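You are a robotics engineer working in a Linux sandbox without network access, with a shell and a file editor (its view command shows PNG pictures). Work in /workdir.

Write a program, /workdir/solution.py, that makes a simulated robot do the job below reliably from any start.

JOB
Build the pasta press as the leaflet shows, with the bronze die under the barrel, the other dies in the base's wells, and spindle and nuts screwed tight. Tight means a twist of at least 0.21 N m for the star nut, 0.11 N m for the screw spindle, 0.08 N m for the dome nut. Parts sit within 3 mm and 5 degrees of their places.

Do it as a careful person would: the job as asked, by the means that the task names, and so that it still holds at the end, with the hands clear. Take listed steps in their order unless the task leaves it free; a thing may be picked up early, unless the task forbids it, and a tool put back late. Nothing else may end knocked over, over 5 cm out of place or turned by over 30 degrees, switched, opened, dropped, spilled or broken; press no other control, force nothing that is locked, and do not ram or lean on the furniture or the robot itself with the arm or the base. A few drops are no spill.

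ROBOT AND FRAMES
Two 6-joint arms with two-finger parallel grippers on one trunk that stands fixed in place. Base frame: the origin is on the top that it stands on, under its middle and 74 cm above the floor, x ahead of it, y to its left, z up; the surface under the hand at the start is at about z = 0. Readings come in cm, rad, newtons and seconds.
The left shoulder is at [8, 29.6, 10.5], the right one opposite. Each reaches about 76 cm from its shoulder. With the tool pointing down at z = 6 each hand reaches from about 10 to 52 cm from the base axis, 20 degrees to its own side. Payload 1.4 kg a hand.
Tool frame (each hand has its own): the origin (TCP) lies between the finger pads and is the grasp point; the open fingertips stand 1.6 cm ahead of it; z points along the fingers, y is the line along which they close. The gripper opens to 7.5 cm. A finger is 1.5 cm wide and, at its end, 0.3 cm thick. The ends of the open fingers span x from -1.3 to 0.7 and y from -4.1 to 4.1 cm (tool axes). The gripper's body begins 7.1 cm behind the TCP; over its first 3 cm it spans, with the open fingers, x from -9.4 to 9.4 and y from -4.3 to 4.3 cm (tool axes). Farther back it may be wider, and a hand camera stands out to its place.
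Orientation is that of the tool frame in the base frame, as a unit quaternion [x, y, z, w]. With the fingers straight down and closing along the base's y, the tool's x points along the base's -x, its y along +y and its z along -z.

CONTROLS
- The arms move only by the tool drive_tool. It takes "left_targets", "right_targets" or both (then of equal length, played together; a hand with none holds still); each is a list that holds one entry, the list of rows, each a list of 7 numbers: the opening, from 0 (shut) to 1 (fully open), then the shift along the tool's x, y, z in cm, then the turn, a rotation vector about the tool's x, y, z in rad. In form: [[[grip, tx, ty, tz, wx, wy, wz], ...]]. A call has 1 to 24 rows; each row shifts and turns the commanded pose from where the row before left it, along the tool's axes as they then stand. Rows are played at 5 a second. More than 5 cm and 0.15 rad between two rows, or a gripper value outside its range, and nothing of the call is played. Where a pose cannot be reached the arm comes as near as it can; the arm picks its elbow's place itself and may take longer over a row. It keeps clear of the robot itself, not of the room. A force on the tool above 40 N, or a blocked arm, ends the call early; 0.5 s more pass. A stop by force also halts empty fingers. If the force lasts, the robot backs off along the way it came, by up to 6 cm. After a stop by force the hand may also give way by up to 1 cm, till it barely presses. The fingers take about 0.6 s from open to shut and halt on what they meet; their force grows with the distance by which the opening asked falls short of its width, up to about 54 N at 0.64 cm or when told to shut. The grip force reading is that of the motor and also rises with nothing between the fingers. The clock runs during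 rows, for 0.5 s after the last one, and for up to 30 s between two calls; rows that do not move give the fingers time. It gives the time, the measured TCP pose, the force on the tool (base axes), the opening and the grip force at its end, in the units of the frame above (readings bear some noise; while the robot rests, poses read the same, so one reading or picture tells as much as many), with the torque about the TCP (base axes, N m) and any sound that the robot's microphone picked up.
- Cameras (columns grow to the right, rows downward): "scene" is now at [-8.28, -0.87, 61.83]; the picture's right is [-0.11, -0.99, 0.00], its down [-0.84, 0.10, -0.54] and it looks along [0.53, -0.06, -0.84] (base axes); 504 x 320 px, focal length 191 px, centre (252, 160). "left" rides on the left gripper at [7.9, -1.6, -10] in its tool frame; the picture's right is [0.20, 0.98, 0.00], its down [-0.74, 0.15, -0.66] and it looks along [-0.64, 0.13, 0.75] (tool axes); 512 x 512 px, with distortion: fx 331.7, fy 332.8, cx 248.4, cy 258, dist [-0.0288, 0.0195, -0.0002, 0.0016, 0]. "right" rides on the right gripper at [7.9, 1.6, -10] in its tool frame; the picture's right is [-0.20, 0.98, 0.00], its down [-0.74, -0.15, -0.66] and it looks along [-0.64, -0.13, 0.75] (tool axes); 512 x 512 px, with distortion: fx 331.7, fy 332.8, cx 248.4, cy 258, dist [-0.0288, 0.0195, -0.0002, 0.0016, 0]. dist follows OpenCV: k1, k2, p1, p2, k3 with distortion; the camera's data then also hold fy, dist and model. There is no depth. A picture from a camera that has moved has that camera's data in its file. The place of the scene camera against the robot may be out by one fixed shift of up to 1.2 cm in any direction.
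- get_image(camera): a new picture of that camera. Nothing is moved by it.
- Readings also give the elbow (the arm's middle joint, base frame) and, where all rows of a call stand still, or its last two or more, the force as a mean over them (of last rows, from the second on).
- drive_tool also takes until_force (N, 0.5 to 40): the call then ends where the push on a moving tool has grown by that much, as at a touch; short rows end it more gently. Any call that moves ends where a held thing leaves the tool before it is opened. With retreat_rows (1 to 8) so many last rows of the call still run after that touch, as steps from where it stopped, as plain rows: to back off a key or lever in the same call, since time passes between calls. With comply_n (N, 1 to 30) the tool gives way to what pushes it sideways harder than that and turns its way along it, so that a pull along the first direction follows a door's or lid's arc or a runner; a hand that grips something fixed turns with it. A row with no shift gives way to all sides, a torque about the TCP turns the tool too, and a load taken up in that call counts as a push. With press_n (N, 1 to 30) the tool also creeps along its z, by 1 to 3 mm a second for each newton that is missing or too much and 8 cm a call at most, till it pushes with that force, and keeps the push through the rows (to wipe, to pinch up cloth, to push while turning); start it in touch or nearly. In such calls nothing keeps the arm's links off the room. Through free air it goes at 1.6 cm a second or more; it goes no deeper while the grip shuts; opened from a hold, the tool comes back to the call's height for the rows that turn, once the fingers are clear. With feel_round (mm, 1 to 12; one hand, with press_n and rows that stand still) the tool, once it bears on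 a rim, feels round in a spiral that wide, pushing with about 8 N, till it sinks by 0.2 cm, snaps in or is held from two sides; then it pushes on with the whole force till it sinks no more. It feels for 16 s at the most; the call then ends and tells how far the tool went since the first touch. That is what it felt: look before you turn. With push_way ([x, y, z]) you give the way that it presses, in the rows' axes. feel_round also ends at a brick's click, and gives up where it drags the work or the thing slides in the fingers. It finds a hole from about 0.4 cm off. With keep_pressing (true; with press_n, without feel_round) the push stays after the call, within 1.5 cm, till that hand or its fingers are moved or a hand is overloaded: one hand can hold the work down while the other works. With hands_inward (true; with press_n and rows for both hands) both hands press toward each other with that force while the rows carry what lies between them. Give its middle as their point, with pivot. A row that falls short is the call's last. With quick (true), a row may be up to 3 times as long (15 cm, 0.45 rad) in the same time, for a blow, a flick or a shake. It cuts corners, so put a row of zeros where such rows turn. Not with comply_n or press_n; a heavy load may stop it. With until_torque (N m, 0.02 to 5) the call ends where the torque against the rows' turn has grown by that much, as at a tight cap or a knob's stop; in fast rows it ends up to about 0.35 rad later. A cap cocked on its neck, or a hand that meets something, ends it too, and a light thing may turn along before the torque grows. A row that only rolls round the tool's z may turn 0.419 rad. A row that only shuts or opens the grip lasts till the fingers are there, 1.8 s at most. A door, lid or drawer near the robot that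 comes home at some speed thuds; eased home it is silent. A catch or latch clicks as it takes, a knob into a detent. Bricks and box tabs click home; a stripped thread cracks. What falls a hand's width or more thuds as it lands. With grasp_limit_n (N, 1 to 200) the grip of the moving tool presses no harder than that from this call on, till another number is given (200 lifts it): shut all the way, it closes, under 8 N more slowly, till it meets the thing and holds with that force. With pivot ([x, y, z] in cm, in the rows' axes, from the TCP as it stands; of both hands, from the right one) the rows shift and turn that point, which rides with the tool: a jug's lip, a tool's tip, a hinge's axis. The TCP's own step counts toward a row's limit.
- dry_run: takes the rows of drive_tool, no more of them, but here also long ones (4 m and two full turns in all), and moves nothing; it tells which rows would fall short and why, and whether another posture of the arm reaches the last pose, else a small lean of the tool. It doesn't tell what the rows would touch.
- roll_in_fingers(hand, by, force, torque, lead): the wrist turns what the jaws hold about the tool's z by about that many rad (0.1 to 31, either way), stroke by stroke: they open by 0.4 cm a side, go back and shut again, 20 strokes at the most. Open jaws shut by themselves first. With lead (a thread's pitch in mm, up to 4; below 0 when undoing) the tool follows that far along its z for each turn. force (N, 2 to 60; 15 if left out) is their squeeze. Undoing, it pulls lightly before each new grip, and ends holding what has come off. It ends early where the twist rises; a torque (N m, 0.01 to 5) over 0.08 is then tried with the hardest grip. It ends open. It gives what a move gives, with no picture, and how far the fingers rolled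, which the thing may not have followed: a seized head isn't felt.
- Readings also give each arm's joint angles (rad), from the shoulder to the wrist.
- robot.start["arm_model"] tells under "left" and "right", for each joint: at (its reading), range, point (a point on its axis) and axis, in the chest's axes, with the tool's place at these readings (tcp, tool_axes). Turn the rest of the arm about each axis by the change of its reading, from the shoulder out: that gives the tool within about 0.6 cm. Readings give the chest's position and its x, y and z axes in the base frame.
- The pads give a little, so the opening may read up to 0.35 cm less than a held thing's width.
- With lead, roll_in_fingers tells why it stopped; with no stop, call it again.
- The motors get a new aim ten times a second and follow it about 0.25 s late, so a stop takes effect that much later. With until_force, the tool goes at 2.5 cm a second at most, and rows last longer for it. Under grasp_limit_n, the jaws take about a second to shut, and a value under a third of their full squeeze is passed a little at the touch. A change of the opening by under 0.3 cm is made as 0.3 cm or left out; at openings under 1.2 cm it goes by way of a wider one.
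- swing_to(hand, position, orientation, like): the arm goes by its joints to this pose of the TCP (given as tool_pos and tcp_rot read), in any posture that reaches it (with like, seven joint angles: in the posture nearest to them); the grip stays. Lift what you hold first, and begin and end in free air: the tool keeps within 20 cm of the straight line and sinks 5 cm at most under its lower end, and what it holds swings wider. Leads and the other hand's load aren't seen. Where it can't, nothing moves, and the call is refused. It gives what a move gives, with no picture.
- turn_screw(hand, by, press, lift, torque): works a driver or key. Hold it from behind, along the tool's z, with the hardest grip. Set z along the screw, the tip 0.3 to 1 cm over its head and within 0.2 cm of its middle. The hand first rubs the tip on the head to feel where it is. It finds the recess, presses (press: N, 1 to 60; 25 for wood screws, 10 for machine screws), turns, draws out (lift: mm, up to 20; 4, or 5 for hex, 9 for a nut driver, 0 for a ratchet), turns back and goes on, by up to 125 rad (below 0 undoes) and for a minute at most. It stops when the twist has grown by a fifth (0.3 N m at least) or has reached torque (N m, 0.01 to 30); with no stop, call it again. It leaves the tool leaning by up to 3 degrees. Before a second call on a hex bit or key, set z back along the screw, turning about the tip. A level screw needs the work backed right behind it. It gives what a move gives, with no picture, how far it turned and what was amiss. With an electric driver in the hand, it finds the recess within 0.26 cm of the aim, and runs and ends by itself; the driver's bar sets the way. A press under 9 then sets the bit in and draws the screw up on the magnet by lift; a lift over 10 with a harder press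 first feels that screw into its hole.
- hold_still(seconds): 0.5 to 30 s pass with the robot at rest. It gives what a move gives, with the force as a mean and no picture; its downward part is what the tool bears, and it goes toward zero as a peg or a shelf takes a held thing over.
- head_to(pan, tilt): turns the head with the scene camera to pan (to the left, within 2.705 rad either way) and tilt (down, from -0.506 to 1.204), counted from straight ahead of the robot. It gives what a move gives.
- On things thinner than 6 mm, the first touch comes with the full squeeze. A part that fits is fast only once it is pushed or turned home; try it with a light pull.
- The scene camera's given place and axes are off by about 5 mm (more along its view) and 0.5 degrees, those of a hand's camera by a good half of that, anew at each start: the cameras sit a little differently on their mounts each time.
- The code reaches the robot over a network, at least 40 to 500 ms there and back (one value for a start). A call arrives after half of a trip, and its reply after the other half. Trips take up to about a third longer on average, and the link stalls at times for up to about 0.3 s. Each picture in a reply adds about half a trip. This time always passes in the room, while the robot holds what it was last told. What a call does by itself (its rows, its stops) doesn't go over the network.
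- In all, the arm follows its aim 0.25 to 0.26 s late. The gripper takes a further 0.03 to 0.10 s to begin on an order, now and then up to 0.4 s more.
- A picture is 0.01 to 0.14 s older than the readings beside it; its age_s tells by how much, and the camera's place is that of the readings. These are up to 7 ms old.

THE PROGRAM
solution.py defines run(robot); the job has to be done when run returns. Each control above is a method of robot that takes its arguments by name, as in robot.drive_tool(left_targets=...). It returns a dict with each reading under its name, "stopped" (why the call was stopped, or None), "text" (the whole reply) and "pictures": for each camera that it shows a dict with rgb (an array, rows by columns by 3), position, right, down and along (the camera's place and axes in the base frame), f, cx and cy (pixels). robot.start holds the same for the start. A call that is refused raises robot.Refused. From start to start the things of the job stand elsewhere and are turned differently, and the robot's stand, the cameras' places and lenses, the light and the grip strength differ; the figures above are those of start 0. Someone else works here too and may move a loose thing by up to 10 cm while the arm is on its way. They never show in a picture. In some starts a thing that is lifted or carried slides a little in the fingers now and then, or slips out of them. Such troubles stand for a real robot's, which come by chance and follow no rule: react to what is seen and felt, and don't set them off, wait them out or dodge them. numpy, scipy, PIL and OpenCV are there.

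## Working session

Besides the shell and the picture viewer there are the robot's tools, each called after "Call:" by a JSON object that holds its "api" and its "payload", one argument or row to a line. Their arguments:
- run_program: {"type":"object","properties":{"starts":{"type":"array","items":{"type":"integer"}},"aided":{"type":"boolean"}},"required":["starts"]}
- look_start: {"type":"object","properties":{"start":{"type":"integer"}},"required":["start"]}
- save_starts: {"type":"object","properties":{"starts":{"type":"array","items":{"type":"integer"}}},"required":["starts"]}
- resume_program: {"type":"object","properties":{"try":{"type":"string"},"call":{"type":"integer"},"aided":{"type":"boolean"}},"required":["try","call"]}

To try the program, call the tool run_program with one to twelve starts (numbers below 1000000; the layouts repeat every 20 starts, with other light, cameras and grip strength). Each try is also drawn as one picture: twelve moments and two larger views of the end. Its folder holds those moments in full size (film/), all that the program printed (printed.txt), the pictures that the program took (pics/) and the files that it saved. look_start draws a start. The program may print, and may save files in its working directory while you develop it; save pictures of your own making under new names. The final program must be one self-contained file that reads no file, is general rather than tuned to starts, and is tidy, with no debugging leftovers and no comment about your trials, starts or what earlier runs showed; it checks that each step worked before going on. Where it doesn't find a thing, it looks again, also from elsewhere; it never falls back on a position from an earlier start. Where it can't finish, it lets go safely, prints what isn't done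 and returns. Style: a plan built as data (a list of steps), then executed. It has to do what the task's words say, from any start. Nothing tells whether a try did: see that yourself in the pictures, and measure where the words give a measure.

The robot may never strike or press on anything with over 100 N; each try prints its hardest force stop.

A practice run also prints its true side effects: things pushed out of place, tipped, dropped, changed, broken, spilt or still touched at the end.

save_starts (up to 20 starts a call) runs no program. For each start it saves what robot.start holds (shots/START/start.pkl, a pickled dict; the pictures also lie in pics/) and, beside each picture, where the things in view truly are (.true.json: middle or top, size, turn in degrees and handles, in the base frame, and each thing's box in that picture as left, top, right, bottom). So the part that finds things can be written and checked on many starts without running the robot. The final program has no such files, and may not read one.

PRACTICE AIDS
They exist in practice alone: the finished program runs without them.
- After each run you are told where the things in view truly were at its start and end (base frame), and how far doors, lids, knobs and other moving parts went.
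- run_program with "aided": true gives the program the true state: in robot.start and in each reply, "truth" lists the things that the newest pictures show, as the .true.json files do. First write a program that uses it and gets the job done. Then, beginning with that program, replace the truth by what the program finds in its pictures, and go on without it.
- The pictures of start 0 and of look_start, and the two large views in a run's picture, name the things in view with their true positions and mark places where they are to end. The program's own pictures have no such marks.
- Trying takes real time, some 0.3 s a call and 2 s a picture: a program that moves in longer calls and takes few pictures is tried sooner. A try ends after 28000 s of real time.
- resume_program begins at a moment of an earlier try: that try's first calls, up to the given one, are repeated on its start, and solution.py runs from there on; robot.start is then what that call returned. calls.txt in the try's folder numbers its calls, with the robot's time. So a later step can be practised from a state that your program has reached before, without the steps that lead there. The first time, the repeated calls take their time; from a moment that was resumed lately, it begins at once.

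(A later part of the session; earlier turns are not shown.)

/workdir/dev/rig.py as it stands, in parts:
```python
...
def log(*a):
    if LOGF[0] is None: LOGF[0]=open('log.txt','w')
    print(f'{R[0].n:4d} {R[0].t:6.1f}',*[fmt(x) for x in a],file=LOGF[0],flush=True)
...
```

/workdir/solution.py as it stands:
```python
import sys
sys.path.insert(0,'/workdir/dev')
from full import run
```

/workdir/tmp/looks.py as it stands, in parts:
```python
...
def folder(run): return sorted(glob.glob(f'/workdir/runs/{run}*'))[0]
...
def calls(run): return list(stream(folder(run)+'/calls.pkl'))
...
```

```bash
cd /workdir && cat src/80_job.py
```

```text
# ---------------------------------------------------------------- handling the parts

HOVER = 0.5  # how far above its entry a part is lined up
SLIP = np.array([0.12, 0.02, 0.12, 0.004, 0.03, 0.004])  # how a part may sit in the fingers, about the pad
AIMS = [ORIGIN, ORIGIN, *0.11 * ring(5)[[0, 2, 4, 1, 3]]]  # at which a part is tried, from the middle of its entry


class Fitter(Scout):
    """Takes parts and puts them in their places."""

    def __init__(self, robot):
        super().__init__(robot)
        self.planner = Planner(self.world)
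        self.grasp = None  # by which a part is held

    def seat(self, step, turn=0.0, height=0.0):
        """The pose of a part at a height above its seat."""
        return self.world.the(step.onto).pose @ shift(*step.seat) @ upright(z=height, yaw=turn)

    def miss(self, step, thing):
        """How far a part is from its seat: sideways, in height, and in tilt."""
        T = inv(self.seat(step)) @ thing.pose
        return norm(T[:2, 3]), T[2, 3], norm(T[:2, 2])

    def height(self, step, thing):
        return self.miss(step, thing)[1]

    def tool(self, step, height, offset=ORIGIN):
        """The pose of the tool that holds its part at a height above the seat."""
        return shift(*offset) @ self.seat(step, self.grasp.turn, height) @ inv(self.grasp.arm.load.relative)

    # Taking and letting go.

    def hover(self, thing, grasp):
        """Brings the open hand over a thing and looks. Tells whether the grasp can still be had."""
        arm, heights, width = grasp.arm, (0, lift_for(thing)), opening(thing.kind, 0.8)
        low, high = (arm.reach(shift(z=height) @ thing.pose @ grasp.hold) for height in heights)
        self.go(arm, high, [low], width)
        thing.loosen(standing(thing.kind, 0.1, 0.02, 0))
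        self.inspect([arm], thing)
        return self.planner.strain(arm, thing.pose @ grasp.hold, heights, width, self.world.obstacles([thing])) < np.inf

    def take(self, thing, grasp):
        """Comes down on a thing and shuts the fingers. From then on it rides with the hand, midway between them."""
        arm = grasp.arm

        def tool(height):
            return shift(z=height) @ thing.pose @ grasp.hold
        arm.slide(tool(lift_for(thing) - 1))
        arm.slide(tool(1.0))
        self.inspect([arm], thing)
        arm.approach(tool(0), [0.2, 0.2, 0.12])
        arm.set_width(0)
        log('gripped', arm.width, 'off', twist(inv(tool(0)) @ arm.pose))  # DEBUG
        if abs(arm.width - thing.kind.width) > 0.6:
            self.world.forget(thing)
            raise Trouble(f'the fingers missed the {thing.name}')
        relative = inv(arm.pose) @ thing.pose
        thing.home = thing.parent, thing.relative
        thing.put(arm, shift(y=-(relative @ grasp.hold @ PAD)[1, 3]) @ relative, np.zeros(6))
        arm.load, self.grasp = thing, grasp
        self.doubt_hold(SLIP + [0, 0.03, 0, 0.01, 0, 0.01])

    def doubt_hold(self, spread=SLIP):
        thing = self.grasp.arm.load
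        thing.loosen(lever(inv(thing.relative) @ PAD, ORIGIN) @ np.diag(spread))

    def let_go(self, parent, relative, spread):
        arm, thing = self.grasp.arm, self.grasp.arm.load
        thing.put(parent, relative, spread)
        arm.load = self.grasp = None
        arm.set_width(opening(thing.kind, 0.4))

    def set_down(self, spot):
        """Stands the held thing on the table."""
        arm, thing = self.grasp.arm, self.grasp.arm.load

        def tool(height):
            return shift(z=height) @ spot @ inv(thing.relative)
        self.go(arm, arm.reach(tool(3)), [arm.reach(tool(0))])
        self.doubt_hold()
        self.glance([arm], thing)
        arm.slide(tool(0.8))
        arm.slide(tool(-0.1), step=0.3)
        self.let_go(None, upright(*thing.pose[:2, 3], 0, yaw_of(thing.pose)), standing(thing.kind, 0.2, 0.05))
        self.inspect([arm], thing)

    def candidates(self, step):
        """The parts that a step may use: one that is at the press already, or else the loose ones."""
        loose = [thing for thing in self.world.things if thing.name == step.part and not thing.mounted]
        return [thing for thing in loose if thing.root.name == 'base'] or loose

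    def fetch(self, step):
        """Ends with a part of this step in a hand that can put it in place."""
        for _ in range(6):
            thing, grasp, spot = self.planner.choose(step, self.candidates(step), self.seat(step))
            log('grasp', grasp.arm.name, grasp.cost, np.degrees(np.arccos(-grasp.hold[2, 2])), spot is not None)  # DEBUG
            if not self.hover(thing, grasp):
                continue
            lift, at_press = lift_for(thing), thing.root.name == 'base'
            self.take(thing, grasp)
            if not at_press:
                grasp.arm.move(z=lift, step=0.8)
            if spot is None:
                return
            self.set_down(spot @ upright(yaw=grasp.turn))
        raise Trouble(f'no hand gets hold of the {step.part}')

    # Fitting.

    def post_watcher(self, step, readings):
        """Brings the other hand to where it sees the part and its entry from the side. Returns the hands that look."""
        world, arm = self.world, self.grasp.arm
        watcher, skin = world.other(arm), arm.load.kind.skin[arm.load.kind.skin[:, 2] < 2.5]
        points = apply(self.seat(step, self.grasp.turn, step.entry + HOVER),
                       np.concatenate([skin, skin[skin[:, 2] < 0.1] - [0, 0, HOVER + 0.3]]))
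        middle = points.mean(0)
        own = (arm.chain(readings[0])[0] @ arm.camera.relative)[:3, 3] - middle

        def merit(eye):
            ray = eye - middle
            across = norm(np.cross(own / norm(own), ray / norm(ray)))
            return across ** 2 / norm(ray) * np.exp(-3 * (ray[2] / norm(ray) - 0.35) ** 2)
        try:
            goal = world.vantage(watcher, points, (18, 30), merit, [arm.load, world.the(step.onto)], readings + [arm.q],
                                 lambda eye: arm.hides(points, eye, readings[0]))
            world.travel(watcher, goal, FULL_WIDTH)
        except Blocked:
            log('no watcher')  # DEBUG
            return [arm]
        return [arm, watcher]

    def line_up(self, step, eyes, offset):
        """Brings the held part to just above its entry."""
        arm, thing, height = self.grasp.arm, self.grasp.arm.load, step.entry + HOVER
        self.doubt_hold()
        self.inspect(eyes, thing)
        for _ in range(3):
            arm.approach(self.tool(step, height, offset), [0.08, 0.08, 0.2])
            self.inspect(eyes, thing)
            miss = twist(inv(shift(*offset) @ self.seat(step, self.grasp.turn, height)) @ thing.pose)
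            log('miss', miss, 'sd', self.world.doubt(thing, self.world.the(step.onto)))  # DEBUG
            if norm(miss[:2]) < 0.1 and norm(miss[3:5]) < 0.02 and (thing.kind.fold != 2 or abs(miss[5]) < 0.01):
                break

    def guided(self, step):
        """Whether the held part has gone onto or into its guide. If it only stands on it, it is lifted off."""
        arm, thing = self.grasp.arm, self.grasp.arm.load
        aside, height, _ = self.miss(step, thing)
        if aside > 1.5 or height > step.entry + HOVER:
            return False
        if height < max(step.entry - 0.55, 0.2):
            return True
        arm.move(z=step.entry + HOVER + 0.3 - (inv(self.seat(step)) @ arm.chain(arm.goal)[0] @ thing.relative)[2, 3])
        log('lifted', self.height(step, thing) - step.entry)  # DEBUG
        return step.pitch > 0 and self.height(step, thing) < step.entry + 0.2  # a thread that has taken holds it back

    def present(self, step):
        """Carries the held part to its entry and starts it there. Returns the hands that look at it."""
        arm, thing, turn = self.grasp.arm, self.grasp.arm.load, self.grasp.turn
        busy = [arm.reach(self.tool(step, height)) for height in step.heights[::-1]]
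        if step.pitch:
            busy += [arm.solve(self.seat(step, turn - size, step.short) @ inv(thing.relative)) for size in (0.5, 1.0)]
        busy = [q for q in busy if q is not None]
        self.go(arm, busy[0], busy)
        eyes = self.post_watcher(step, busy)
        depth = max(step.entry - 0.9, step.short - 0.3)
        for offset in AIMS:
            self.line_up(step, eyes, offset)
            arm.move(z=depth - self.height(step, thing), step=0.25)
            log('in', self.height(step, thing) - depth)  # DEBUG
            if self.height(step, thing) > max(depth + 0.25, step.short + 0.1):
                arm.wiggle(0.25)
                log('wiggled', self.height(step, thing) - depth)  # DEBUG
            self.doubt_hold()
            self.inspect(eyes, thing)
            log('seen', twist(inv(self.seat(step, turn, depth)) @ thing.pose))  # DEBUG
            if self.guided(step):
                return eyes
        raise Trouble(f'the {thing.name} does not go in')

    def lower(self, step):
        """Slides the held part down its guide, to where it is let go or its thread takes."""
        arm, thing = self.grasp.arm, self.grasp.arm.load
        aside, height, _ = self.miss(step, thing)
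        if height > step.short + 0.8:
            arm.slide(self.tool(step, step.short + 0.5), step=0.6, until_force=15)
        elif aside > 0.13 and not step.pitch:
            arm.approach(self.tool(step, max(step.short, 0.25)), [0.08, 0.08, 0.2])
        if self.height(step, thing) > step.short - 0.1:
            arm.slide(self.tool(step, step.short - 0.25), step=0.3)
        if self.height(step, thing) > step.short + 0.4:
            arm.wiggle(0.2)
        log('down', twist(inv(self.seat(step, self.grasp.turn, step.short)) @ thing.pose))  # DEBUG
        if self.height(step, thing) > step.short + 0.7:
            raise Trouble(f'the {thing.name} sticks on its way down')

    def seated(self, step, thing):
        aside, height, tilt = self.miss(step, thing)
        return aside < 0.27 and abs(height) < 0.3 and tilt < 0.075

    def mount(self, step, thing):
        """Notes that a part is in its place for good."""
        place = inv(self.world.the(step.onto).pose) @ thing.pose
        thing.put(self.world.the(step.onto), upright(*place[:2, 3], step.seat[2], yaw_of(place)),
                  standing(thing.kind, 0.04, 0.005))
        thing.mounted = True
        self.world.the('base').loosen(standing(KINDS['base'], 0.03, 0.003, 0))

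    def bring(self, step):
        """Ends with a part held at the end of its guide. Returns the hands that look at it."""
        if not self.grasp:
            self.fetch(step)
        eyes = [self.grasp.arm] if self.guided(step) else self.present(step)
        self.lower(step)
        return eyes

    def insert(self, step):
        """Does a step without a thread."""
        placed = [thing for thing in self.candidates(step) if not self.grasp and self.seated(step, thing)]
        if not placed:
            eyes = self.bring(step)
            placed = [self.grasp.arm.load]
            self.let_go(self.world.the(step.onto), shift(*step.seat) @ upright(yaw=self.grasp.turn),
                        [0.1, 0.1, 0.2, 0.02, 0.02, 0.01])
            self.inspect(eyes, placed[0])
            log('check', np.array(self.miss(step, placed[0])))  # DEBUG
            if not self.seated(step, placed[0]):
                raise Trouble(f'the {step.part} does not sit right')
        self.mount(step, placed[0])


# ---------------------------------------------------------------- screwing

BRISK, GENTLE = 0.2, 0.07  # turns for each row


def eased(count):
    """Shares of a way, up to 1, for a move that takes count rows at full speed, but starts and ends gently."""
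    steps = np.array([0.5] + [1] * int(count) + [0.5])
    return np.cumsum(steps) / steps.sum()


class Screwer(Fitter):
    """Turns threaded parts by strokes: the whole hand swings round the thread's axis."""

    def arc(self, step, stroke, height, turns):
        """The joint readings for some turns of a stroke."""
        return [stroke.arm.reach(self.seat(step, turn, height) @ stroke.hold) for turn in turns]

    def turned(self, step, stroke):
        """How far the hand has come in a stroke."""
        middle = self.seat(step, stroke.start - stroke.size / 2)
        return stroke.size / 2 - yaw_of(inv(middle) @ stroke.arm.pose @ inv(stroke.hold))

    def twist_felt(self, step, arm):
        """The twist about the thread's axis as last read, with the arm's own friction."""
        return arm.torque[2] + np.cross((arm.pose - self.seat(step))[:3, 3] / 100, arm.force)[2]

    def swing_back(self, step, stroke, height):
        """Swings the open fingers back past the start of a stroke and up to it, so that the arm has no slack."""
        arm, size = stroke.arm, self.turned(step, stroke) + RUN_UP
        turns = np.append(RUN_UP - size * (1 - eased(abs(size) / BRISK)), RUN_UP * np.array([1, 0.5, 0, 0]))
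        path = [arm.goal] + self.arc(step, stroke, height, stroke.start + turns)
        arm.follow(path, [opening(KINDS[step.part], TURNING) / FULL_WIDTH] * len(path), quick=True)
        arm.trim = arm.trim + 0.6 * (arm.goal - arm.q)

    def twist_on(self, step, stroke, height, brisk):
        """Turns the part in the fingers through a stroke. Tells whether its twist ended that."""
        turns = stroke.start - stroke.size * eased(stroke.size / (BRISK if brisk else GENTLE))
        try:
            stroke.arm.follow(self.arc(step, stroke, height, turns), quick=brisk,
                              until_torque=step.tight + (0.25 if brisk else 0.12))
        except Halted:
            return True
        return False

    def tighten(self, step, stroke, height, idle):
        """Turns on by little steps till the twist is well over tight. Tells whether it came to that."""
        done = self.turned(step, stroke)
        for turn in stroke.start - np.arange(done + 0.02, min(done + 0.4, stroke.size + OVERRUN), 0.02):
            stroke.arm.follow(self.arc(step, stroke, height, [turn] * 3))
            log('   more', np.degrees(self.turned(step, stroke) - done), self.twist_felt(step, stroke.arm), idle)  # DEBUG
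            if self.twist_felt(step, stroke.arm) > idle + 1.7 * step.tight + 0.08:
                return True
        return False

    def start_thread(self, step):
        """Sets a part on its thread and turns it as far as the hand that has brought it can. Returns part and hand."""
        eyes = self.bring(step)
        arm, thing = self.grasp.arm, self.grasp.arm.load
        height = min(self.height(step, thing), step.short)
        stroke = Stroke(arm, inv(thing.relative), self.grasp.turn, min(self.grasp.swing, 1.0))
        self.twist_on(step, stroke, height - 0.25, brisk=False)
        self.let_go(self.world.the(step.onto), shift(*step.seat) @ upright(z=height, yaw=stroke.start - self.turned(step, stroke)),
                    [0.05, 0.05, 0.2, 0.02, 0.02, 0.1])
        self.inspect(eyes, thing)
        log('started', np.array(self.miss(step, thing)))  # DEBUG
        return thing, arm

    def screw(self, step):
        """Does a step with a thread."""
        thing, arm = self.start_thread(step)
        height = reckoned = min(self.height(step, thing), step.short)
        stroke = self.planner.stroke(thing, self.seat(step), (0, height), arm)
        arm, frictions = stroke.arm, [0.12]
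        log('stroke', arm.name, np.degrees(np.arccos(-stroke.hold[2, 2])), np.degrees(stroke.size))  # DEBUG
        busy = self.arc(step, stroke, height, stroke.start - np.linspace(0, stroke.size, 6))
        self.go(arm, busy[0], busy, opening(thing.kind, TURNING))
        for count in range(int((step.short / step.pitch + 3) * 2 * np.pi / stroke.size)):
            if count % 4 == 0:
                thing.loosen(standing(thing.kind, 0.01, 0.5, 0.12))
                self.glance([arm], thing)
                height = np.clip(self.height(step, thing), 0, step.short)
            self.swing_back(step, stroke, height)
            arm.follow([arm.goal], [0.0])
            if abs(arm.width - thing.kind.width) > 0.7:
                self.world.forget(thing)
                raise Trouble(f'the fingers missed the {thing.name}')
            stopped = self.twist_on(step, stroke, height, brisk=min(height, reckoned) > 1.3 * step.pitch + 0.06)
            sunk = step.pitch * self.turned(step, stroke) / (2 * np.pi)
            height, reckoned = max(height - sunk, 0), reckoned - sunk
            log('   turned', count, stopped, np.degrees(self.turned(step, stroke)), height, reckoned, self.twist_felt(step, arm))  # DEBUG
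            if not stopped:
                frictions.append(self.twist_felt(step, arm))
            elif self.tighten(step, stroke, height, np.clip(np.median(frictions), 0.08, 0.25)):
                break
        else:
            raise Trouble(f'the {thing.name} does not get tight')
        arm.set_width(opening(thing.kind, TURNING))
        thing.loosen(standing(thing.kind, 0.01, 0.5, 0.2))
        self.glance([arm], thing)
        log('check', np.array(self.miss(step, thing)))  # DEBUG
        if self.height(step, thing) > 0.45:
            raise Trouble(f'the {thing.name} binds before it is down')
        self.mount(step, thing)


# ---------------------------------------------------------------- the whole job

TRIES = 6


class Job(Screwer):
    """Carries out steps, and sets right what goes wrong in them."""

    def do(self, step):
        for failures in range(TRIES):
            try:
                if failures:
                    self.recover(step, failures)
                return self.screw(step) if step.pitch else self.insert(step)
            except (Trouble, self.world.robot.Refused) as trouble:
                print(f'{step.part}: {trouble}')
                log('TROUBLE', trouble)  # DEBUG
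        raise Trouble(f'the {step.part} failed {TRIES} times')

    def free_fingers(self, step):
        """Opens fingers that are shut on nothing or on a part of the press, and takes note of a part that has fallen."""
        if self.grasp:
            arm, thing = self.grasp.arm, self.grasp.arm.load
            arm.set_width(0)
            if arm.width < thing.kind.width - 0.7:
                self.let_go(*self.landing(step, thing), standing(thing.kind, 0.2))
                thing.lost = True
        for arm in self.world.arms:
            if arm.grip == 0 and not arm.load:
                arm.set_width(min(arm.width + 1.6, FULL_WIDTH))

    def landing(self, step, thing):
        """The parent and the pose that a part most likely has once it has fallen from where it was held."""
        parent, relative = thing.home
        if self.miss(step, thing)[0] < 0.6:
            return self.world.the(step.onto), shift(*step.seat) @ upright(z=step.short * (step.pitch > 0), yaw=self.grasp.turn)
        if parent and norm((parent.pose @ relative - thing.pose)[:2, 3]) < 2:
            return parent, relative
        return None, upright(*thing.pose[:2, 3], 0, yaw_of(thing.pose))

    def recover(self, step, failures):
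        """Makes ready for another try: looks at everything anew, and gives up a hold that has not served."""
        self.free_fingers(step)
        if self.grasp and self.guided(step):
            return
        self.search()
        if self.grasp and failures > 1 and self.grasp.arm.load.kind.stands:
            self.set_down(self.planner.spot_for(self.grasp.arm))

    def withdraw(self, step):
        """Lets go of whatever is held and takes the hands away."""
        self.free_fingers(step)
        if self.grasp and self.guided(step):
            self.let_go(*self.landing(step, self.grasp.arm.load), np.zeros(6))
        elif self.grasp:
            self.set_down(self.planner.spot_for(self.grasp.arm))
        self.park_both()


def run(robot):
    job, done = Job(robot), 0
    try:
        job.survey()
        for step in PLAN:
            log('STEP', done, step.part)  # DEBUG
            job.do(step)
            done += 1
        print('The press is built.')
    except (Trouble, robot.Refused) as trouble:
        print(f'Stopped, as {trouble}. Not done:', ', '.join(step.part for step in PLAN[done:]))
    try:
        job.withdraw(PLAN[min(done, len(PLAN) - 1)])
    except (Trouble, robot.Refused) as trouble:
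        print(f'The hands are not clear, as {trouble}.')
```

```bash
cd /workdir && cat dev/full.py
```

```text
"""the whole program with logs; cfg: resume [run, call], until, skip, limit (real s), fix (code)"""
from rig import *
class Enough(Exception): pass
_do,_survey,_init,_recover=Job.do,Job.survey,Job.__init__,Job.recover
def run(robot):
    rob,old,first,cfg=begin(robot); count=[-1]
    def init(j,r):
        if old: j.__dict__.update(old.__dict__)
        else: _init(j,r)
        rob.job=j
    def survey(j):
        if not old: _survey(j); save(j,0)
        job=j; exec(cfg.get('fix',''))
    def do(j,step):
        count[0]+=1; k=count[0]
        if k<(first or 0) or k in cfg.get('skip',[]): return
        if k>=cfg.get('until',99) or time.time()-rob.t0>cfg.get('limit',1e9): raise Enough
        _do(j,step)
        near=(inv(j.world.the('base').pose)@j.seat(step))[:3,3]; got=true_place(rob,step.part,near)
        if got: log('TRUE',step.part,got[0],'tilt',got[1],'wanted',near)
        save(j,k+1)
    def recover(j,step,failures):
        save(j,count[0])
        if failures>cfg.get('patience',9) or time.time()-rob.t0>cfg.get('limit',1e9): raise Enough
        _recover(j,step,failures)
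    Job.__init__,Job.survey,Job.do,Job.recover=init,survey,do,recover
    try: press.run(rob)
    except Enough: print('enough at',count[0])
    except Exception: log(traceback.format_exc()[-1200:]); print('CRASH at',count[0],traceback.format_exc()[-200:])
    print('real',round(time.time()-rob.t0),'cpu',round(time.process_time()))
```

```bash
cd /workdir && cat dev/rig.py && cat tmp/looks.py && cat build.py && ls runs | tail -8 && ls runs/027_start153 && tail -5 runs/027_start153/printed.txt
```

```text
"""development rig: call counting, overlays, state pickles"""
import press, pickle, time, os, json, traceback
from press import *
np.set_printoptions(precision=2,suppress=True,linewidth=170)
NAME={'press base':'base','brass washer':'washer','crosshead bar':'crosshead','brass barrel':'barrel','nylon piston':'piston','hand wheel':'wheel','screw spindle':'spindle'}
def tpose(t):
    T=upright(*t['centre'][:2],t['foot_top_z'][0],np.radians(t['yaw']+90))
    return T@shift(x=3) if t['name']=='press base' else T
def lean(r):
    return {**r,'pictures':{c:{k:v for k,v in p.items() if k!='rgb'} for c,p in r.get('pictures',{}).items()}}
class Rob:
    def __init__(s,robot,n=0):
        s._r=robot; s.start=robot.start; s.Refused=robot.Refused; s.n=n; s.t=robot.start.get('t',0); s.last=robot.start; s.f=open('calls.pkl','wb'); s.t0=time.time(); s.known={}; s.truth=[]; s.job=None
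        pickle.dump(('start',{},robot.start,n),s.f); s.watch(robot.start)
    def watch(s,r):
        if not r.get('truth'): return
        s.truth=r['truth']; held={a.load.name for a in s.job.world.arms if a.load} if s.job else ()
        for t in r['truth']:
            name=NAME.get(t['name'],t['name']); old=s.known.setdefault(name,[]); now=np.array(t['centre']+[t['tilt']/20]); most=2 if name in('short pillar','long pillar','washer','star nut') else 1
            d=[norm(now-o) for o in old]
            if len(old)<most and min(d,default=9)>1.5: old.append(now); continue
            k=int(np.argmin(d))
            if d[k]>.45:
                if len(old)==2:
                    rest=[np.array(u['centre']+[u['tilt']/20]) for u in r['truth'] if u['name']==t['name'] and u is not t]
                    if rest and norm(rest[0]-old[k])<.45: k=1-k
                if name not in held and R[0]: log('    truth',name,old[k][:3],'->',now[:3],'tilt',t['tilt'])
                old[k]=now
    def __getattr__(s,name):
        if name.startswith('_'): raise AttributeError(name)
        f=getattr(s._r,name)
        def call(**k):
            t0=time.time(); r=f(**k); r['real']=time.time()-t0; s.n+=1; s.t=r.get('t',s.t)
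            if 't' in r: s.last=r
            s.watch(r)
            pickle.dump((name,k,lean(r),s.n),s.f); s.f.flush()
            if r.get('stopped'): log('STOPPED',r['stopped'])
            for key in r:
                if 'sound' in key or 'heard' in key or 'out of reach' in key: log('NOTE',key,r[key])
            return r
        return call
R=[None]
def fmt(a):
    if isinstance(a,(float,np.floating)): return f'{a:.2f}'
    if isinstance(a,np.ndarray) and a.shape==(6,): return '['+' '.join(f'{10*x:.1f}' for x in a[:3])+' mm '+' '.join(f'{np.degrees(x):.1f}' for x in a[3:])+' deg]'
    return str(a)
LOGF=[None]
def log(*a):
    if LOGF[0] is None: LOGF[0]=open('log.txt','w')
    print(f'{R[0].n:4d} {R[0].t:6.1f}',*[fmt(x) for x in a],file=LOGF[0],flush=True)
press.log=log
_study=World.study
def study(w,view,things,suspect=None):
    before={t:t.middle-view.eye for t in things}
    sh=_study(w,view,things,suspect)
    cam=next((a.name for a in w.arms if a.camera is view.camera),'scene')
    log('   look',cam,'; '.join(f'{t.name} {s:.2f} d{10*norm(t.middle-view.eye-before[t]):.1f}' for t,s in sh.items() if s is not None))
    rob=w.robot; w.robot=None
    for a in w.arms: a.robot=None
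    cov=w.belief.covariance; w.belief.covariance=None
    with open('looks.pkl','ab') as f: pickle.dump((R[0].n,cam,view.pose,w,[sh.get(t) for t in w.things]),f)
    w.belief.covariance=cov; w.robot=rob
    for a in w.arms: a.robot=rob
    return sh
World.study=study
def set_robot(job,robot):
    job.world.robot=robot
    for a in job.world.arms: a.robot=robot
def save(job,tag):
    rob=job.world.robot; set_robot(job,None); os.makedirs('st',exist_ok=True)
    pickle.dump((job,tag),open(f'st/{rob.n}.pkl','wb')); set_robot(job,rob); log('SAVED',tag,'real',round(time.time()-rob.t0),'cpu',round(time.process_time()))
def true_place(rob,name,near):
    """the true pose of a thing in the true base's frame, nearest to a place in that frame"""
    b=[t for t in rob.truth if t['name']=='press base']
    ts=[t for t in rob.truth if NAME.get(t['name'],t['name'])==name]
    if b and ts: rob.base=tpose(b[0])
    if not ts or not hasattr(rob,'base'): return None
    t=min(ts,key=lambda t:norm((inv(rob.base)@tpose(t))[:3,3]-near))
    return (inv(rob.base)@tpose(t))[:3,3],t['tilt'],t['yaw']
def begin(robot):
    """returns rob, job or None, tag"""
    cfg=json.load(open('/workdir/dev/cfg.json'))
    if cfg.get('resume'):
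        run,n=cfg['resume']; job,tag=pickle.load(open(f'/workdir/runs/{run}/st/{n}.pkl','rb'))
        R[0]=Rob(robot,n); set_robot(job,R[0]); return R[0],job,tag,cfg
    R[0]=Rob(robot); return R[0],None,None,cfg
import sys,glob,pickle,cv2,json; sys.path.insert(0,'/workdir/dev'); sys.path.insert(0,'/workdir/tmp')
from rig import *
def folder(run): return sorted(glob.glob(f'/workdir/runs/{run}*'))[0]
def stream(f):
    f=open(f,'rb')
    while True:
        try: yield pickle.load(f)
        except (EOFError,pickle.UnpicklingError): return
def calls(run): return list(stream(folder(run)+'/calls.pkl'))
def views(run,ids):
    """n -> (cam, view, world, shares)"""
    run=folder(run); L={l[0]:l for l in stream(run+'/looks.pkl') if l[0] in ids}; P={n:r for nm,k,r,n in stream(run+'/calls.pkl') if nm=='get_image'}; out={}
    files=dict(zip(P,sorted((f for f in glob.glob(run+'/pics/*.png') if '/000_' not in f),key=lambda f:int(f.split('/')[-1].split('_')[0]))[-len(P):]))
    for n in sorted(L):
        _,cam,vp,w,sh=L[n]; p=P[n]['pictures'][cam]
        if 'rgb' not in p: p['rgb']=cv2.imread(files[n])[:,:,::-1].copy()
        v=View(p,w.head if cam=='scene' else w.arms[cam=='right'].camera); v.pose=vp; out[n]=(cam,v,w,sh)
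    return out
def tile(n,cam,v,w,sh,c=None,half=None,size=400,t=None,dots=True):
    H,W=v.rgb.shape[:2]
    if c is None: c,half=(W/2,H/2),W/2
    S=size/(2*half)*(1 if cam=='scene' else -1); M=np.array([[S,0,size/2-S*c[0]],[0,S,size/2-S*c[1]]])
    im=cv2.warpAffine(v.rgb[:,:,::-1],M,(size,size),flags=cv2.INTER_CUBIC)
    for u,s in zip(w.things,sh):
        if s is None or not dots: continue
        for p in Match(v,u.kind.lines or u.kind.shape,u.pose,np.zeros((6,1)),u.middle,w.cover(v.eye,[u])).edges(np.zeros(1))[1]:
            q=M@[*p,1]; cv2.circle(im,(int(q[0]*16),int(q[1]*16)),16,(0,255,255) if u is t else (0,255,0) if s>SEEN else (255,0,255),-1,cv2.LINE_AA,4)
    cv2.putText(im,f'{n} {cam}',(5,15),0,.5,(255,255,255),1); return im
def sheet(tiles,cols=4):
    while len(tiles)%cols and len(tiles)>cols: tiles.append(0*tiles[0])
    cv2.imwrite('/workdir/tmp/m0.png',np.vstack([np.hstack(tiles[i:i+cols]) for i in range(0,len(tiles),cols)]))
import glob,sys
src=''.join(open(f).read() for f in sorted(glob.glob('/workdir/src/*.py')))
open('/workdir/dev/press.py','w').write(src)
if len(sys.argv)>1 and sys.argv[1]=='final': open('/workdir/solution.py','w').write(''.join(l for l in src.splitlines(True) if '# DEBUG' not in l))
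elif len(sys.argv)>1: open('/workdir/solution.py','w').write(f"import sys\nsys.path.insert(0,'/workdir/dev')\nfrom {sys.argv[1]} import run\n")
025_start126
025_start132
026_start130
026_start133
027_start140
027_start142
027_start146
027_start153
calls.pkl
calls.txt
film
film.png
log.txt
looks.pkl
pics
printed.txt
solution.py
st
short pillar: the short pillar does not sit right
enough at 15
real 5558 cpu 188
```

```bash
cd /workdir && cat dev/oracle.py dev/fake.py; head -c 1500 runs/027_start153/calls.txt
```

```text
"""kinematic stand-in with perfect vision: runs the whole logic offline. usage: oracle.py "[layouts]" [events] """
import sys,pickle,copy,time,traceback; sys.path.insert(0,'/workdir/dev')
import press
from press import *
np.set_printoptions(precision=2,suppress=True,linewidth=170)
class Obj:
    def __init__(s,name,T): s.name,s.T,s.kind,s.thread,s.home=name,T,KINDS[name],None,T
class Oracle:
    class Refused(Exception): pass
    def __init__(s,n,events={}):
        s.start=pickle.load(open(f'/workdir/shots/{n}/start.pkl','rb')); s.t=0; s.n=0; s.pics=0; s.events=dict(events); s.slow=0
        s.objs=[Obj(k,T) for k,T in pickle.load(open(f'/workdir/dev/layouts/full{n}.pkl','rb'))]
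        s.objs+=[Obj(k,s.the('rack').T@shift(*p)) for k,*p in RACK]
        s.T={h:pose(Rotation.from_quat(s.start[h+'_tcp_rot']).as_matrix(),s.start[h+'_tool_pos']) for h in SIDES}; s.w={h:7.5 for h in SIDES}
        s.q={h:joints_for(SIDES[h],s.T[h]) for h in SIDES}; s.held={h:None for h in SIDES}; s.tq={h:0 for h in SIDES}
        s.wall=upright(yaw=np.radians(40))@shift(80) if n in(0,11) else shift(90); s.hits={}; s.travelling=False; s.k=-1; s.gaze=None
    def the(s,name): return next(o for o in s.objs if o.name==name)
    def arm(s,h): return s.job.world.arms[h=='right']
    def seat(s): st=PLAN[s.k]; return s.the(st.onto).T@shift(*st.seat)
    def reply(s,stopped=None):
        r={'stopped':stopped,'t':s.t}; s.n+=1; s.t+=.3
        for h in SIDES:
            T=chain(SIDES[h],s.q[h])[0]
            r[h+'_tcp_rot']=Rotation.from_matrix(T[:3,:3]).as_quat(); r[h+'_tool_pos']=T[:3,3]; r[h+'_grip_width']=s.w[h]
            r[h+'_force']=[0,0,0]; r[h+'_wrist_torque']=[0,0,.1+s.tq[h]]
        return r
    def drop(s,h,aside=0):
        o=s.held[h][0]; s.held[h]=None; s.tq[h]=0; st=PLAN[s.k]; M=inv(s.seat())@o.T
        if o.thread is not None: return
        if norm(M[:2,3])<.5 and M[2,3]<st.entry+.2: o.T=s.seat()@upright(z=st.short*(st.pitch>0),yaw=yaw_of(M))
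        elif norm((o.T-o.home)[:2,3])<1 and not aside: o.T=o.home
        else:
            ob=Obstacles([(p.T,x) for p in s.objs if p is not o for x in p.kind.shape if x.form!='mark']+[(np.eye(4),x) for x in STAND]); p=o.T[:2,3]; rng=np.random.default_rng(0); r=0
            while ob.gaps(np.array([[*p,.5,o.kind.radius]])).min()<(2 if aside else 0): r+=.2; p=o.T[:2,3]+rng.normal(0,r,2)
            o.T=upright(*p,0,yaw_of(o.T))
    def step(s,h,width):
        arm=s.arm(h); q=joints_for(SIDES[h],s.T[h]); lag,droop=friction(SIDES[h],q); q=q+droop; s.q[h]=np.clip(s.q[h],q-lag,q+lag)
        T=arm.chain(s.q[h])[0]
        if s.held[h] and width>s.held[h][0].kind.width: s.drop(h)
        if not s.held[h] and width==0:
            pad=(T@PAD)[:3,3]
            for o in s.objs:
                l=apply(inv(o.T),pad)
                if o.kind.width and abs(l[2]-(hold_for(o.kind,40,o.kind.grips[0])@PAD)[2,3])<.6 and any(norm(l[:2]-np.array(g[:2])*k)<.7 for g in o.kind.grips for k in BOTH) and s.w[h]>o.kind.width-.2: s.held[h]=[o,inv(T)@o.T]; break
        s.w[h]=width
        if s.held[h]:
            o,rel=s.held[h]; s.w[h]=o.kind.width-.05; st=PLAN[s.k]; M=inv(s.seat())@T@rel; z=M[2,3]
            if o.thread is not None:
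                o.thread+=np.angle(np.exp(1j*(yaw_of(T@rel)-yaw_of(o.T))))*st.pitch/2/np.pi; z=max(o.thread,0); s.tq[h]=max(-o.thread,0)/st.pitch*2*np.pi*1.7; o.tq=max(getattr(o,'tq',0),s.tq[h]); s.slow+=.2
            elif norm(M[:2,3])<.5 and z<st.short*(st.pitch>0):
                z=st.short*(st.pitch>0); o.thread=z if st.pitch else None
            if z!=M[2,3]:
                T=shift(z=z-M[2,3])@T; q=arm.solve(T); s.q[h]=s.q[h] if q is None else q
            o.T=T@rel
        if s.travelling:
            o=s.held[h] and s.held[h][0]; placed=[(p.name,p.T,x) for p in s.objs if p is not o for x in p.kind.shape if x.form!='mark']+[('wall',s.wall,box(20,200,0,200))]
            g=arm.body(s.q[h],s.w[h]).gaps(Obstacles([p[1:] for p in placed])); k=np.argmin(g)
            if g[k]<-.15: key=(s.k,h,placed[k-1][0] if k else 'table'); s.hits[key]=min(s.hits.get(key,0),round(float(g[k]),1))
    def drive_tool(s,**k):
        for h in SIDES:
            rows=k.get(h+'_targets',[[]])[0]; assert len(rows)<=24; t0=s.tq[h]; f=3 if k.get('quick') else 1
            for row in rows:
                assert norm(np.array(row[1:4]))<=5*f and norm(np.array(row[4:]))<=.15*f and 0<=row[0]<=1
                s.T[h]=s.T[h]@pose(Rotation.from_rotvec(row[4:]).as_matrix(),row[1:4]); s.t+=.2; s.step(h,row[0]*7.5); stop=None
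                if s.tq[h]-t0>k.get('until_torque',9): stop='torque'
                ev=s.events.get(s.k)
                if s.held[h] and ev and ev[0]=='drop':
                    s.events[s.k]=('drop',ev[1]-1)
                    if ev[1]<=0: s.drop(h,1); s.w[h]=0; del s.events[s.k]; stop='the held thing left the tool'
                if stop: s.T[h]=chain(SIDES[h],s.q[h])[0]; s.t+=.5; return s.reply(stop)
        s.t+=.5; return s.reply()
    def swing_to(s,hand,position,orientation,like):
        s.T[hand]=pose(Rotation.from_quat(orientation).as_matrix(),position); s.t+=1; return s.reply()
    def head_to(s,pan,tilt): s.gaze=(pan,tilt); return s.reply()
    def get_image(s,camera):
        p=dict(s.start['pictures'][camera]); T=camera_pose(p); s.pics+=1; s.n+=1; s.t+=.3
        if camera=='scene': p0,t0=s.start['head pan, tilt']; T=pose(rz(s.gaze[0])@ry(s.gaze[1]-t0)@rz(-p0)@T[:3,:3],T[:3,3])
        else: T=chain(SIDES[camera],s.q[camera])[0]@s.arm(camera).lens
        p['right'],p['down'],p['along'],p['position']=T[:3].T
        return {'pictures':{camera:p}}
O=[None]
def observe(w,view,thing,suspect=False):
    m=Match(view,thing.kind.lines or thing.kind.shape,thing.pose,np.zeros((6,1)),thing.middle,w.cover(view.eye,[thing]))
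    if len(m.edges(np.zeros(1))[0])<(12 if view.camera is w.head else 20): return None
    o=min((o for o in O[0].objs if o.name==thing.name),key=lambda o:norm((o.T-thing.pose)[:3,3]))
    if norm((o.T-thing.pose)[:3,3])>1.5: return .1
    T=o.T if thing.kind.fold else o.T@upright(yaw=yaw_of(inv(o.T)@thing.pose))
    thing.relative=T if thing.parent is None else inv(thing.parent.pose)@T
    return .85
def options(w,view,thing,cells):
    for o in O[0].objs:
        if o.name==thing.name and o.T[2,3]<.2 and norm(cells-o.T[:3,3]).min()<1.5: yield .9,o.name,o.T
View._map_edges=lambda s:None; World.observe=observe; World.options=options; World.trial=lambda *a:Trial(None,None,NO_FIT)
_travel=World.travel; _rise=Arm.rise; _init=Job.__init__; _do=Job.do; _hover=Fitter.hover
def watched(f):
    def g(*a,**k):
        O[0].travelling=True
        try: return f(*a,**k)
        finally: O[0].travelling=False
    return g
World.travel=watched(_travel); Arm.rise=watched(_rise)
def init(j,robot): _init(j,robot); robot.job=j
def do(j,step): O[0].k+=1; return _do(j,step)
def hover(j,thing,grasp):
    s=O[0]; ev=s.events.get(s.k)
    if ev and ev[0]=='move':
        del s.events[s.k]; name=ev[1] or thing.root.name; o=min((o for o in s.objs if o.name==name),key=lambda o:norm((o.T-thing.pose)[:3,3])); rng=np.random.default_rng(s.k)
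        group=[p for p in s.objs if p is o or p.T[2,3]>.5 and name in('rack','base') and norm((p.T-o.T)[:2,3])<11]
        ob=Obstacles([(p.T,x) for p in s.objs if p not in group for x in p.kind.shape if x.form!='mark']+[(np.eye(4),x) for x in STAND])
        for _ in range(200):
            d=shift(*(rz(rng.uniform(0,7))[:,0]*rng.uniform(4,10)))
            if ob.gaps(np.insert(apply(d@o.T,o.kind.skin),3,0,1)).min()>2.5: break
        else: d=np.eye(4)
        for p in group: p.T=d@p.T; p.home=d@p.home
    return _hover(j,thing,grasp)
Job.__init__=init; Job.do=do; Fitter.hover=hover
if __name__=='__main__':
  for n in eval(sys.argv[1]):
    s=O[0]=Oracle(n,eval(sys.argv[2]) if len(sys.argv)>2 else {}); f=open(f'/workdir/tmp/w/oracle{n}.txt','w'); notes=[]; t0=time.process_time()
    def log(*a):
        print(s.n,f'{s.t:.0f} cpu {time.process_time()-t0:.0f}',*a,file=f,flush=True)
        if a[0] in('TROUBLE','no watcher'): notes.append(f'{s.k}: {a[-1]}')
        if a[0]=='grasp' and (a[4] or a[2]>4): notes.append(f'{s.k}: {"staged" if a[4] else ""} {a[2]:.1f}')
        if a[0]=='stroke': notes.append(f'{a[1][0]}{a[3]:.0f}')
        if a[0]=='search': notes.append('s')
    press.log=log; press.print=lambda *a:notes.append(' '.join(map(str,a))[:70]) if 'Stopped' in a[0] or 'clear' in a[0] else None
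    try: run(s)
    except Exception: notes.append(traceback.format_exc()[-700:])
    print(n,f'sim {s.t:.0f} (gripped {s.slow:.0f}) calls {s.n} pics {s.pics} cpu {time.process_time()-t0:.0f}',notes,s.hits,[round(o.tq,2) for o in s.objs if hasattr(o,'tq')],flush=True)
"""kinematic stand-in for the robot: no pictures, exact following"""
import pickle, numpy as np
from press import *
class Fake:
    class Refused(Exception): pass
    def __init__(s,n):
        s.start=pickle.load(open(f'/workdir/shots/{n}/start.pkl','rb')); s.t=0; s.calls=0
        import json; s.start['truth']=json.load(open(f'/workdir/shots/{n}/pics/000_scene.true.json'))['things']
        s.T={h:pose(Rotation.from_quat(s.start[h+'_tcp_rot']).as_matrix(),s.start[h+'_tool_pos']) for h in SIDES}; s.w={h:7.5 for h in SIDES}
        s.q={h:joints_for(SIDES[h],s.T[h]) for h in SIDES}
    def reply(s):
        r={'stopped':None,'pictures':s.start['pictures'],'t':s.t,'text':''}; s.calls+=1; s.t+=.3
        for h in SIDES:
            T=chain(SIDES[h],s.q[h])[0]
            r[h+'_tcp_rot']=Rotation.from_matrix(T[:3,:3]).as_quat(); r[h+'_tool_pos']=T[:3,3]; r[h+'_grip_width']=s.w[h]
            r[h+'_force']=r[h+'_wrist_torque']=r[h+'_mean force']=[0,0,0]
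        return r
    def drive_tool(s,**k):
        for h in SIDES:
            for row in k.get(h+'_targets',[[]])[0]:
                assert norm(row[1:4])<=5 and norm(row[4:])<=.15
                s.T[h]=s.T[h]@pose(Rotation.from_rotvec(row[4:]).as_matrix(),row[1:4]); s.w[h]=row[0]*7.5; s.t+=.2
                q=joints_for(SIDES[h],s.T[h]); s.q[h]=np.clip(s.q[h],q-LAG,q+LAG)
        s.t+=.5; return s.reply()
    def get_image(s,camera): return s.reply()
    def head_to(s,**k): return s.reply()
1 4.4 s drive_tool
2 8.9 s drive_tool
3 12.6 s drive_tool
4 16.3 s drive_tool
5 17.7 s head_to
6 18.1 s get_image
7 53.9 s drive_tool
8 55.0 s drive_tool
9 55.4 s get_image
10 63.4 s drive_tool
11 64.5 s drive_tool
12 64.8 s get_image
13 72.7 s drive_tool
14 73.1 s get_image
15 80.7 s drive_tool
16 86.9 s drive_tool
17 87.2 s get_image
18 94.4 s drive_tool
19 94.8 s get_image
20 101.4 s drive_tool
21 101.7 s get_image
22 110.4 s drive_tool
23 114.6 s drive_tool
24 120.2 s drive_tool
25 120.6 s get_image
26 122.7 s drive_tool
27 124.3 s drive_tool
28 124.6 s get_image
29 127.9 s drive_tool
30 129.6 s drive_tool
31 132.1 s drive_tool
32 138.5 s drive_tool
33 139.9 s drive_tool
34 146.2 s drive_tool
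35 146.5 s get_image
36 147.4 s get_image
37 150.5 s drive_tool
38 150.8 s get_image
39 151.6 s get_image
40 154.8 s drive_tool
41 157.6 s drive_tool
42 160.3 s drive_tool
43 160.6 s get_image
44 161.4 s get_image
45 164.6 s drive_tool
46 164.9 s get_image
47 165.8 s get_image
48 168.1 s drive_tool
49 168.4 s get_image
50 169.3 s get_image
51 172.3 s drive_tool
52 175.2 s drive_tool
53 178.1 s drive_tool
54 179.3 s drive_tool
55 180.8 s drive_tool
56 181.1 s get_image
57 182.0 s get_image
58 189.0 s drive_tool
59 191.1 s drive_tool
60 191.4 s get_image
61 193.1 s drive_tool
62 195.0 s drive_tool
63 195.3 s get_image
64 198.5 s drive_tool
65 200.2 s drive_tool
66 202.7 s drive_tool
67 208.8 s drive_tool
68 213.2 s drive_tool
69 220.7 s drive_tool
70 223.7 s drive_tool
71 230.1 s drive
```

```bash
cd /workdir && grep -E "SAVED|TROUBLE|stroke" runs/027_start153/log.txt | head -40; cat > tmp/times.py <<'E'
from looks import *
C=calls(sys.argv[1]); 
marks=[int(l.split()[0]) for l in open(folder(sys.argv[1])+'/log.txt') if ' SAVED' in l]
t=C[0][2].get('t',0); k=0; acc={}
for nm,kw,r,n in C[1:]:
    while k<len(marks) and n>marks[k]: k+=1
    dt=r.get('t',t)-t; t=r.get('t',t); rows=len((kw.get('left_targets') or kw.get('right_targets') or [[]])[0])
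    a=acc.setdefault(k,dict(n=0,pics=0,sim=0,rows=0,real=0,picreal=0))
    a['sim']+=dt; a['rows']+=rows*.2
    if nm=='get_image': a['pics']+=1; a['picreal']+=r['real']
    else: a['n']+=1; a['real']+=r['real']
for k,a in acc.items(): print(k,{x:round(v) for x,v in a.items()},round((a['real']+a['picreal'])/a['sim'],1))
E
cd tmp && python3 times.py 027_start153
```

```text
  23  114.6 SAVED 0 real 196 cpu 59
  57  180.8 SAVED 1 real 300 cpu 66
 143  326.0 SAVED 2 real 573 cpu 87
 170  388.7 SAVED 3 real 669 cpu 92
 221  500.6 TROUBLE the short pillar does not sit right
 221  500.6 SAVED 3 real 830 cpu 99
 237  541.4 SAVED 4 real 872 cpu 102
 270  613.6 SAVED 5 real 997 cpu 107
 306  691.2 SAVED 6 real 1133 cpu 113
 346  781.5 SAVED 7 real 1312 cpu 120
 376  849.1 SAVED 8 real 1442 cpu 125
 407  921.0 SAVED 9 real 1619 cpu 129
 434  981.6 SAVED 10 real 1726 cpu 134
 469 1057.8 SAVED 11 real 1909 cpu 140
 501 1132.6 SAVED 12 real 2115 cpu 146
 530 1195.7 SAVED 13 real 2325 cpu 151
 591 1318.3 stroke left 40.00 108.27
 674 1563.0 SAVED 14 real 3859 cpu 170
 731 1694.5 stroke left 50.00 114.27
 816 1944.7 SAVED 15 real 5558 cpu 188
0 {'n': 16, 'pics': 7, 'sim': 115, 'rows': 50, 'real': 79, 'picreal': 12} 0.8
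1 {'n': 20, 'pics': 14, 'sim': 66, 'rows': 35, 'real': 68, 'picreal': 29} 1.5
2 {'n': 40, 'pics': 46, 'sim': 145, 'rows': 68, 'real': 162, 'picreal': 92} 1.7
3 {'n': 17, 'pics': 10, 'sim': 63, 'rows': 35, 'real': 73, 'picreal': 18} 1.5
4 {'n': 33, 'pics': 18, 'sim': 112, 'rows': 63, 'real': 122, 'picreal': 31} 1.4
5 {'n': 12, 'pics': 4, 'sim': 41, 'rows': 24, 'real': 35, 'picreal': 5} 1.0
6 {'n': 21, 'pics': 12, 'sim': 72, 'rows': 43, 'real': 97, 'picreal': 24} 1.7
7 {'n': 22, 'pics': 14, 'sim': 78, 'rows': 45, 'real': 99, 'picreal': 30} 1.7
8 {'n': 26, 'pics': 14, 'sim': 90, 'rows': 54, 'real': 139, 'picreal': 34} 1.9
9 {'n': 20, 'pics': 10, 'sim': 68, 'rows': 41, 'real': 99, 'picreal': 26} 1.8
10 {'n': 21, 'pics': 10, 'sim': 72, 'rows': 43, 'real': 148, 'picreal': 25} 2.4
11 {'n': 17, 'pics': 10, 'sim': 61, 'rows': 35, 'real': 84, 'picreal': 19} 1.7
12 {'n': 21, 'pics': 14, 'sim': 76, 'rows': 44, 'real': 145, 'picreal': 32} 2.3
13 {'n': 22, 'pics': 10, 'sim': 75, 'rows': 44, 'real': 178, 'picreal': 23} 2.7
14 {'n': 19, 'pics': 10, 'sim': 63, 'rows': 36, 'real': 179, 'picreal': 25} 3.2
15 {'n': 110, 'pics': 34, 'sim': 367, 'rows': 219, 'real': 1432, 'picreal': 84} 4.1
16 {'n': 117, 'pics': 25, 'sim': 382, 'rows': 237, 'real': 1607, 'picreal': 75} 4.4
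```

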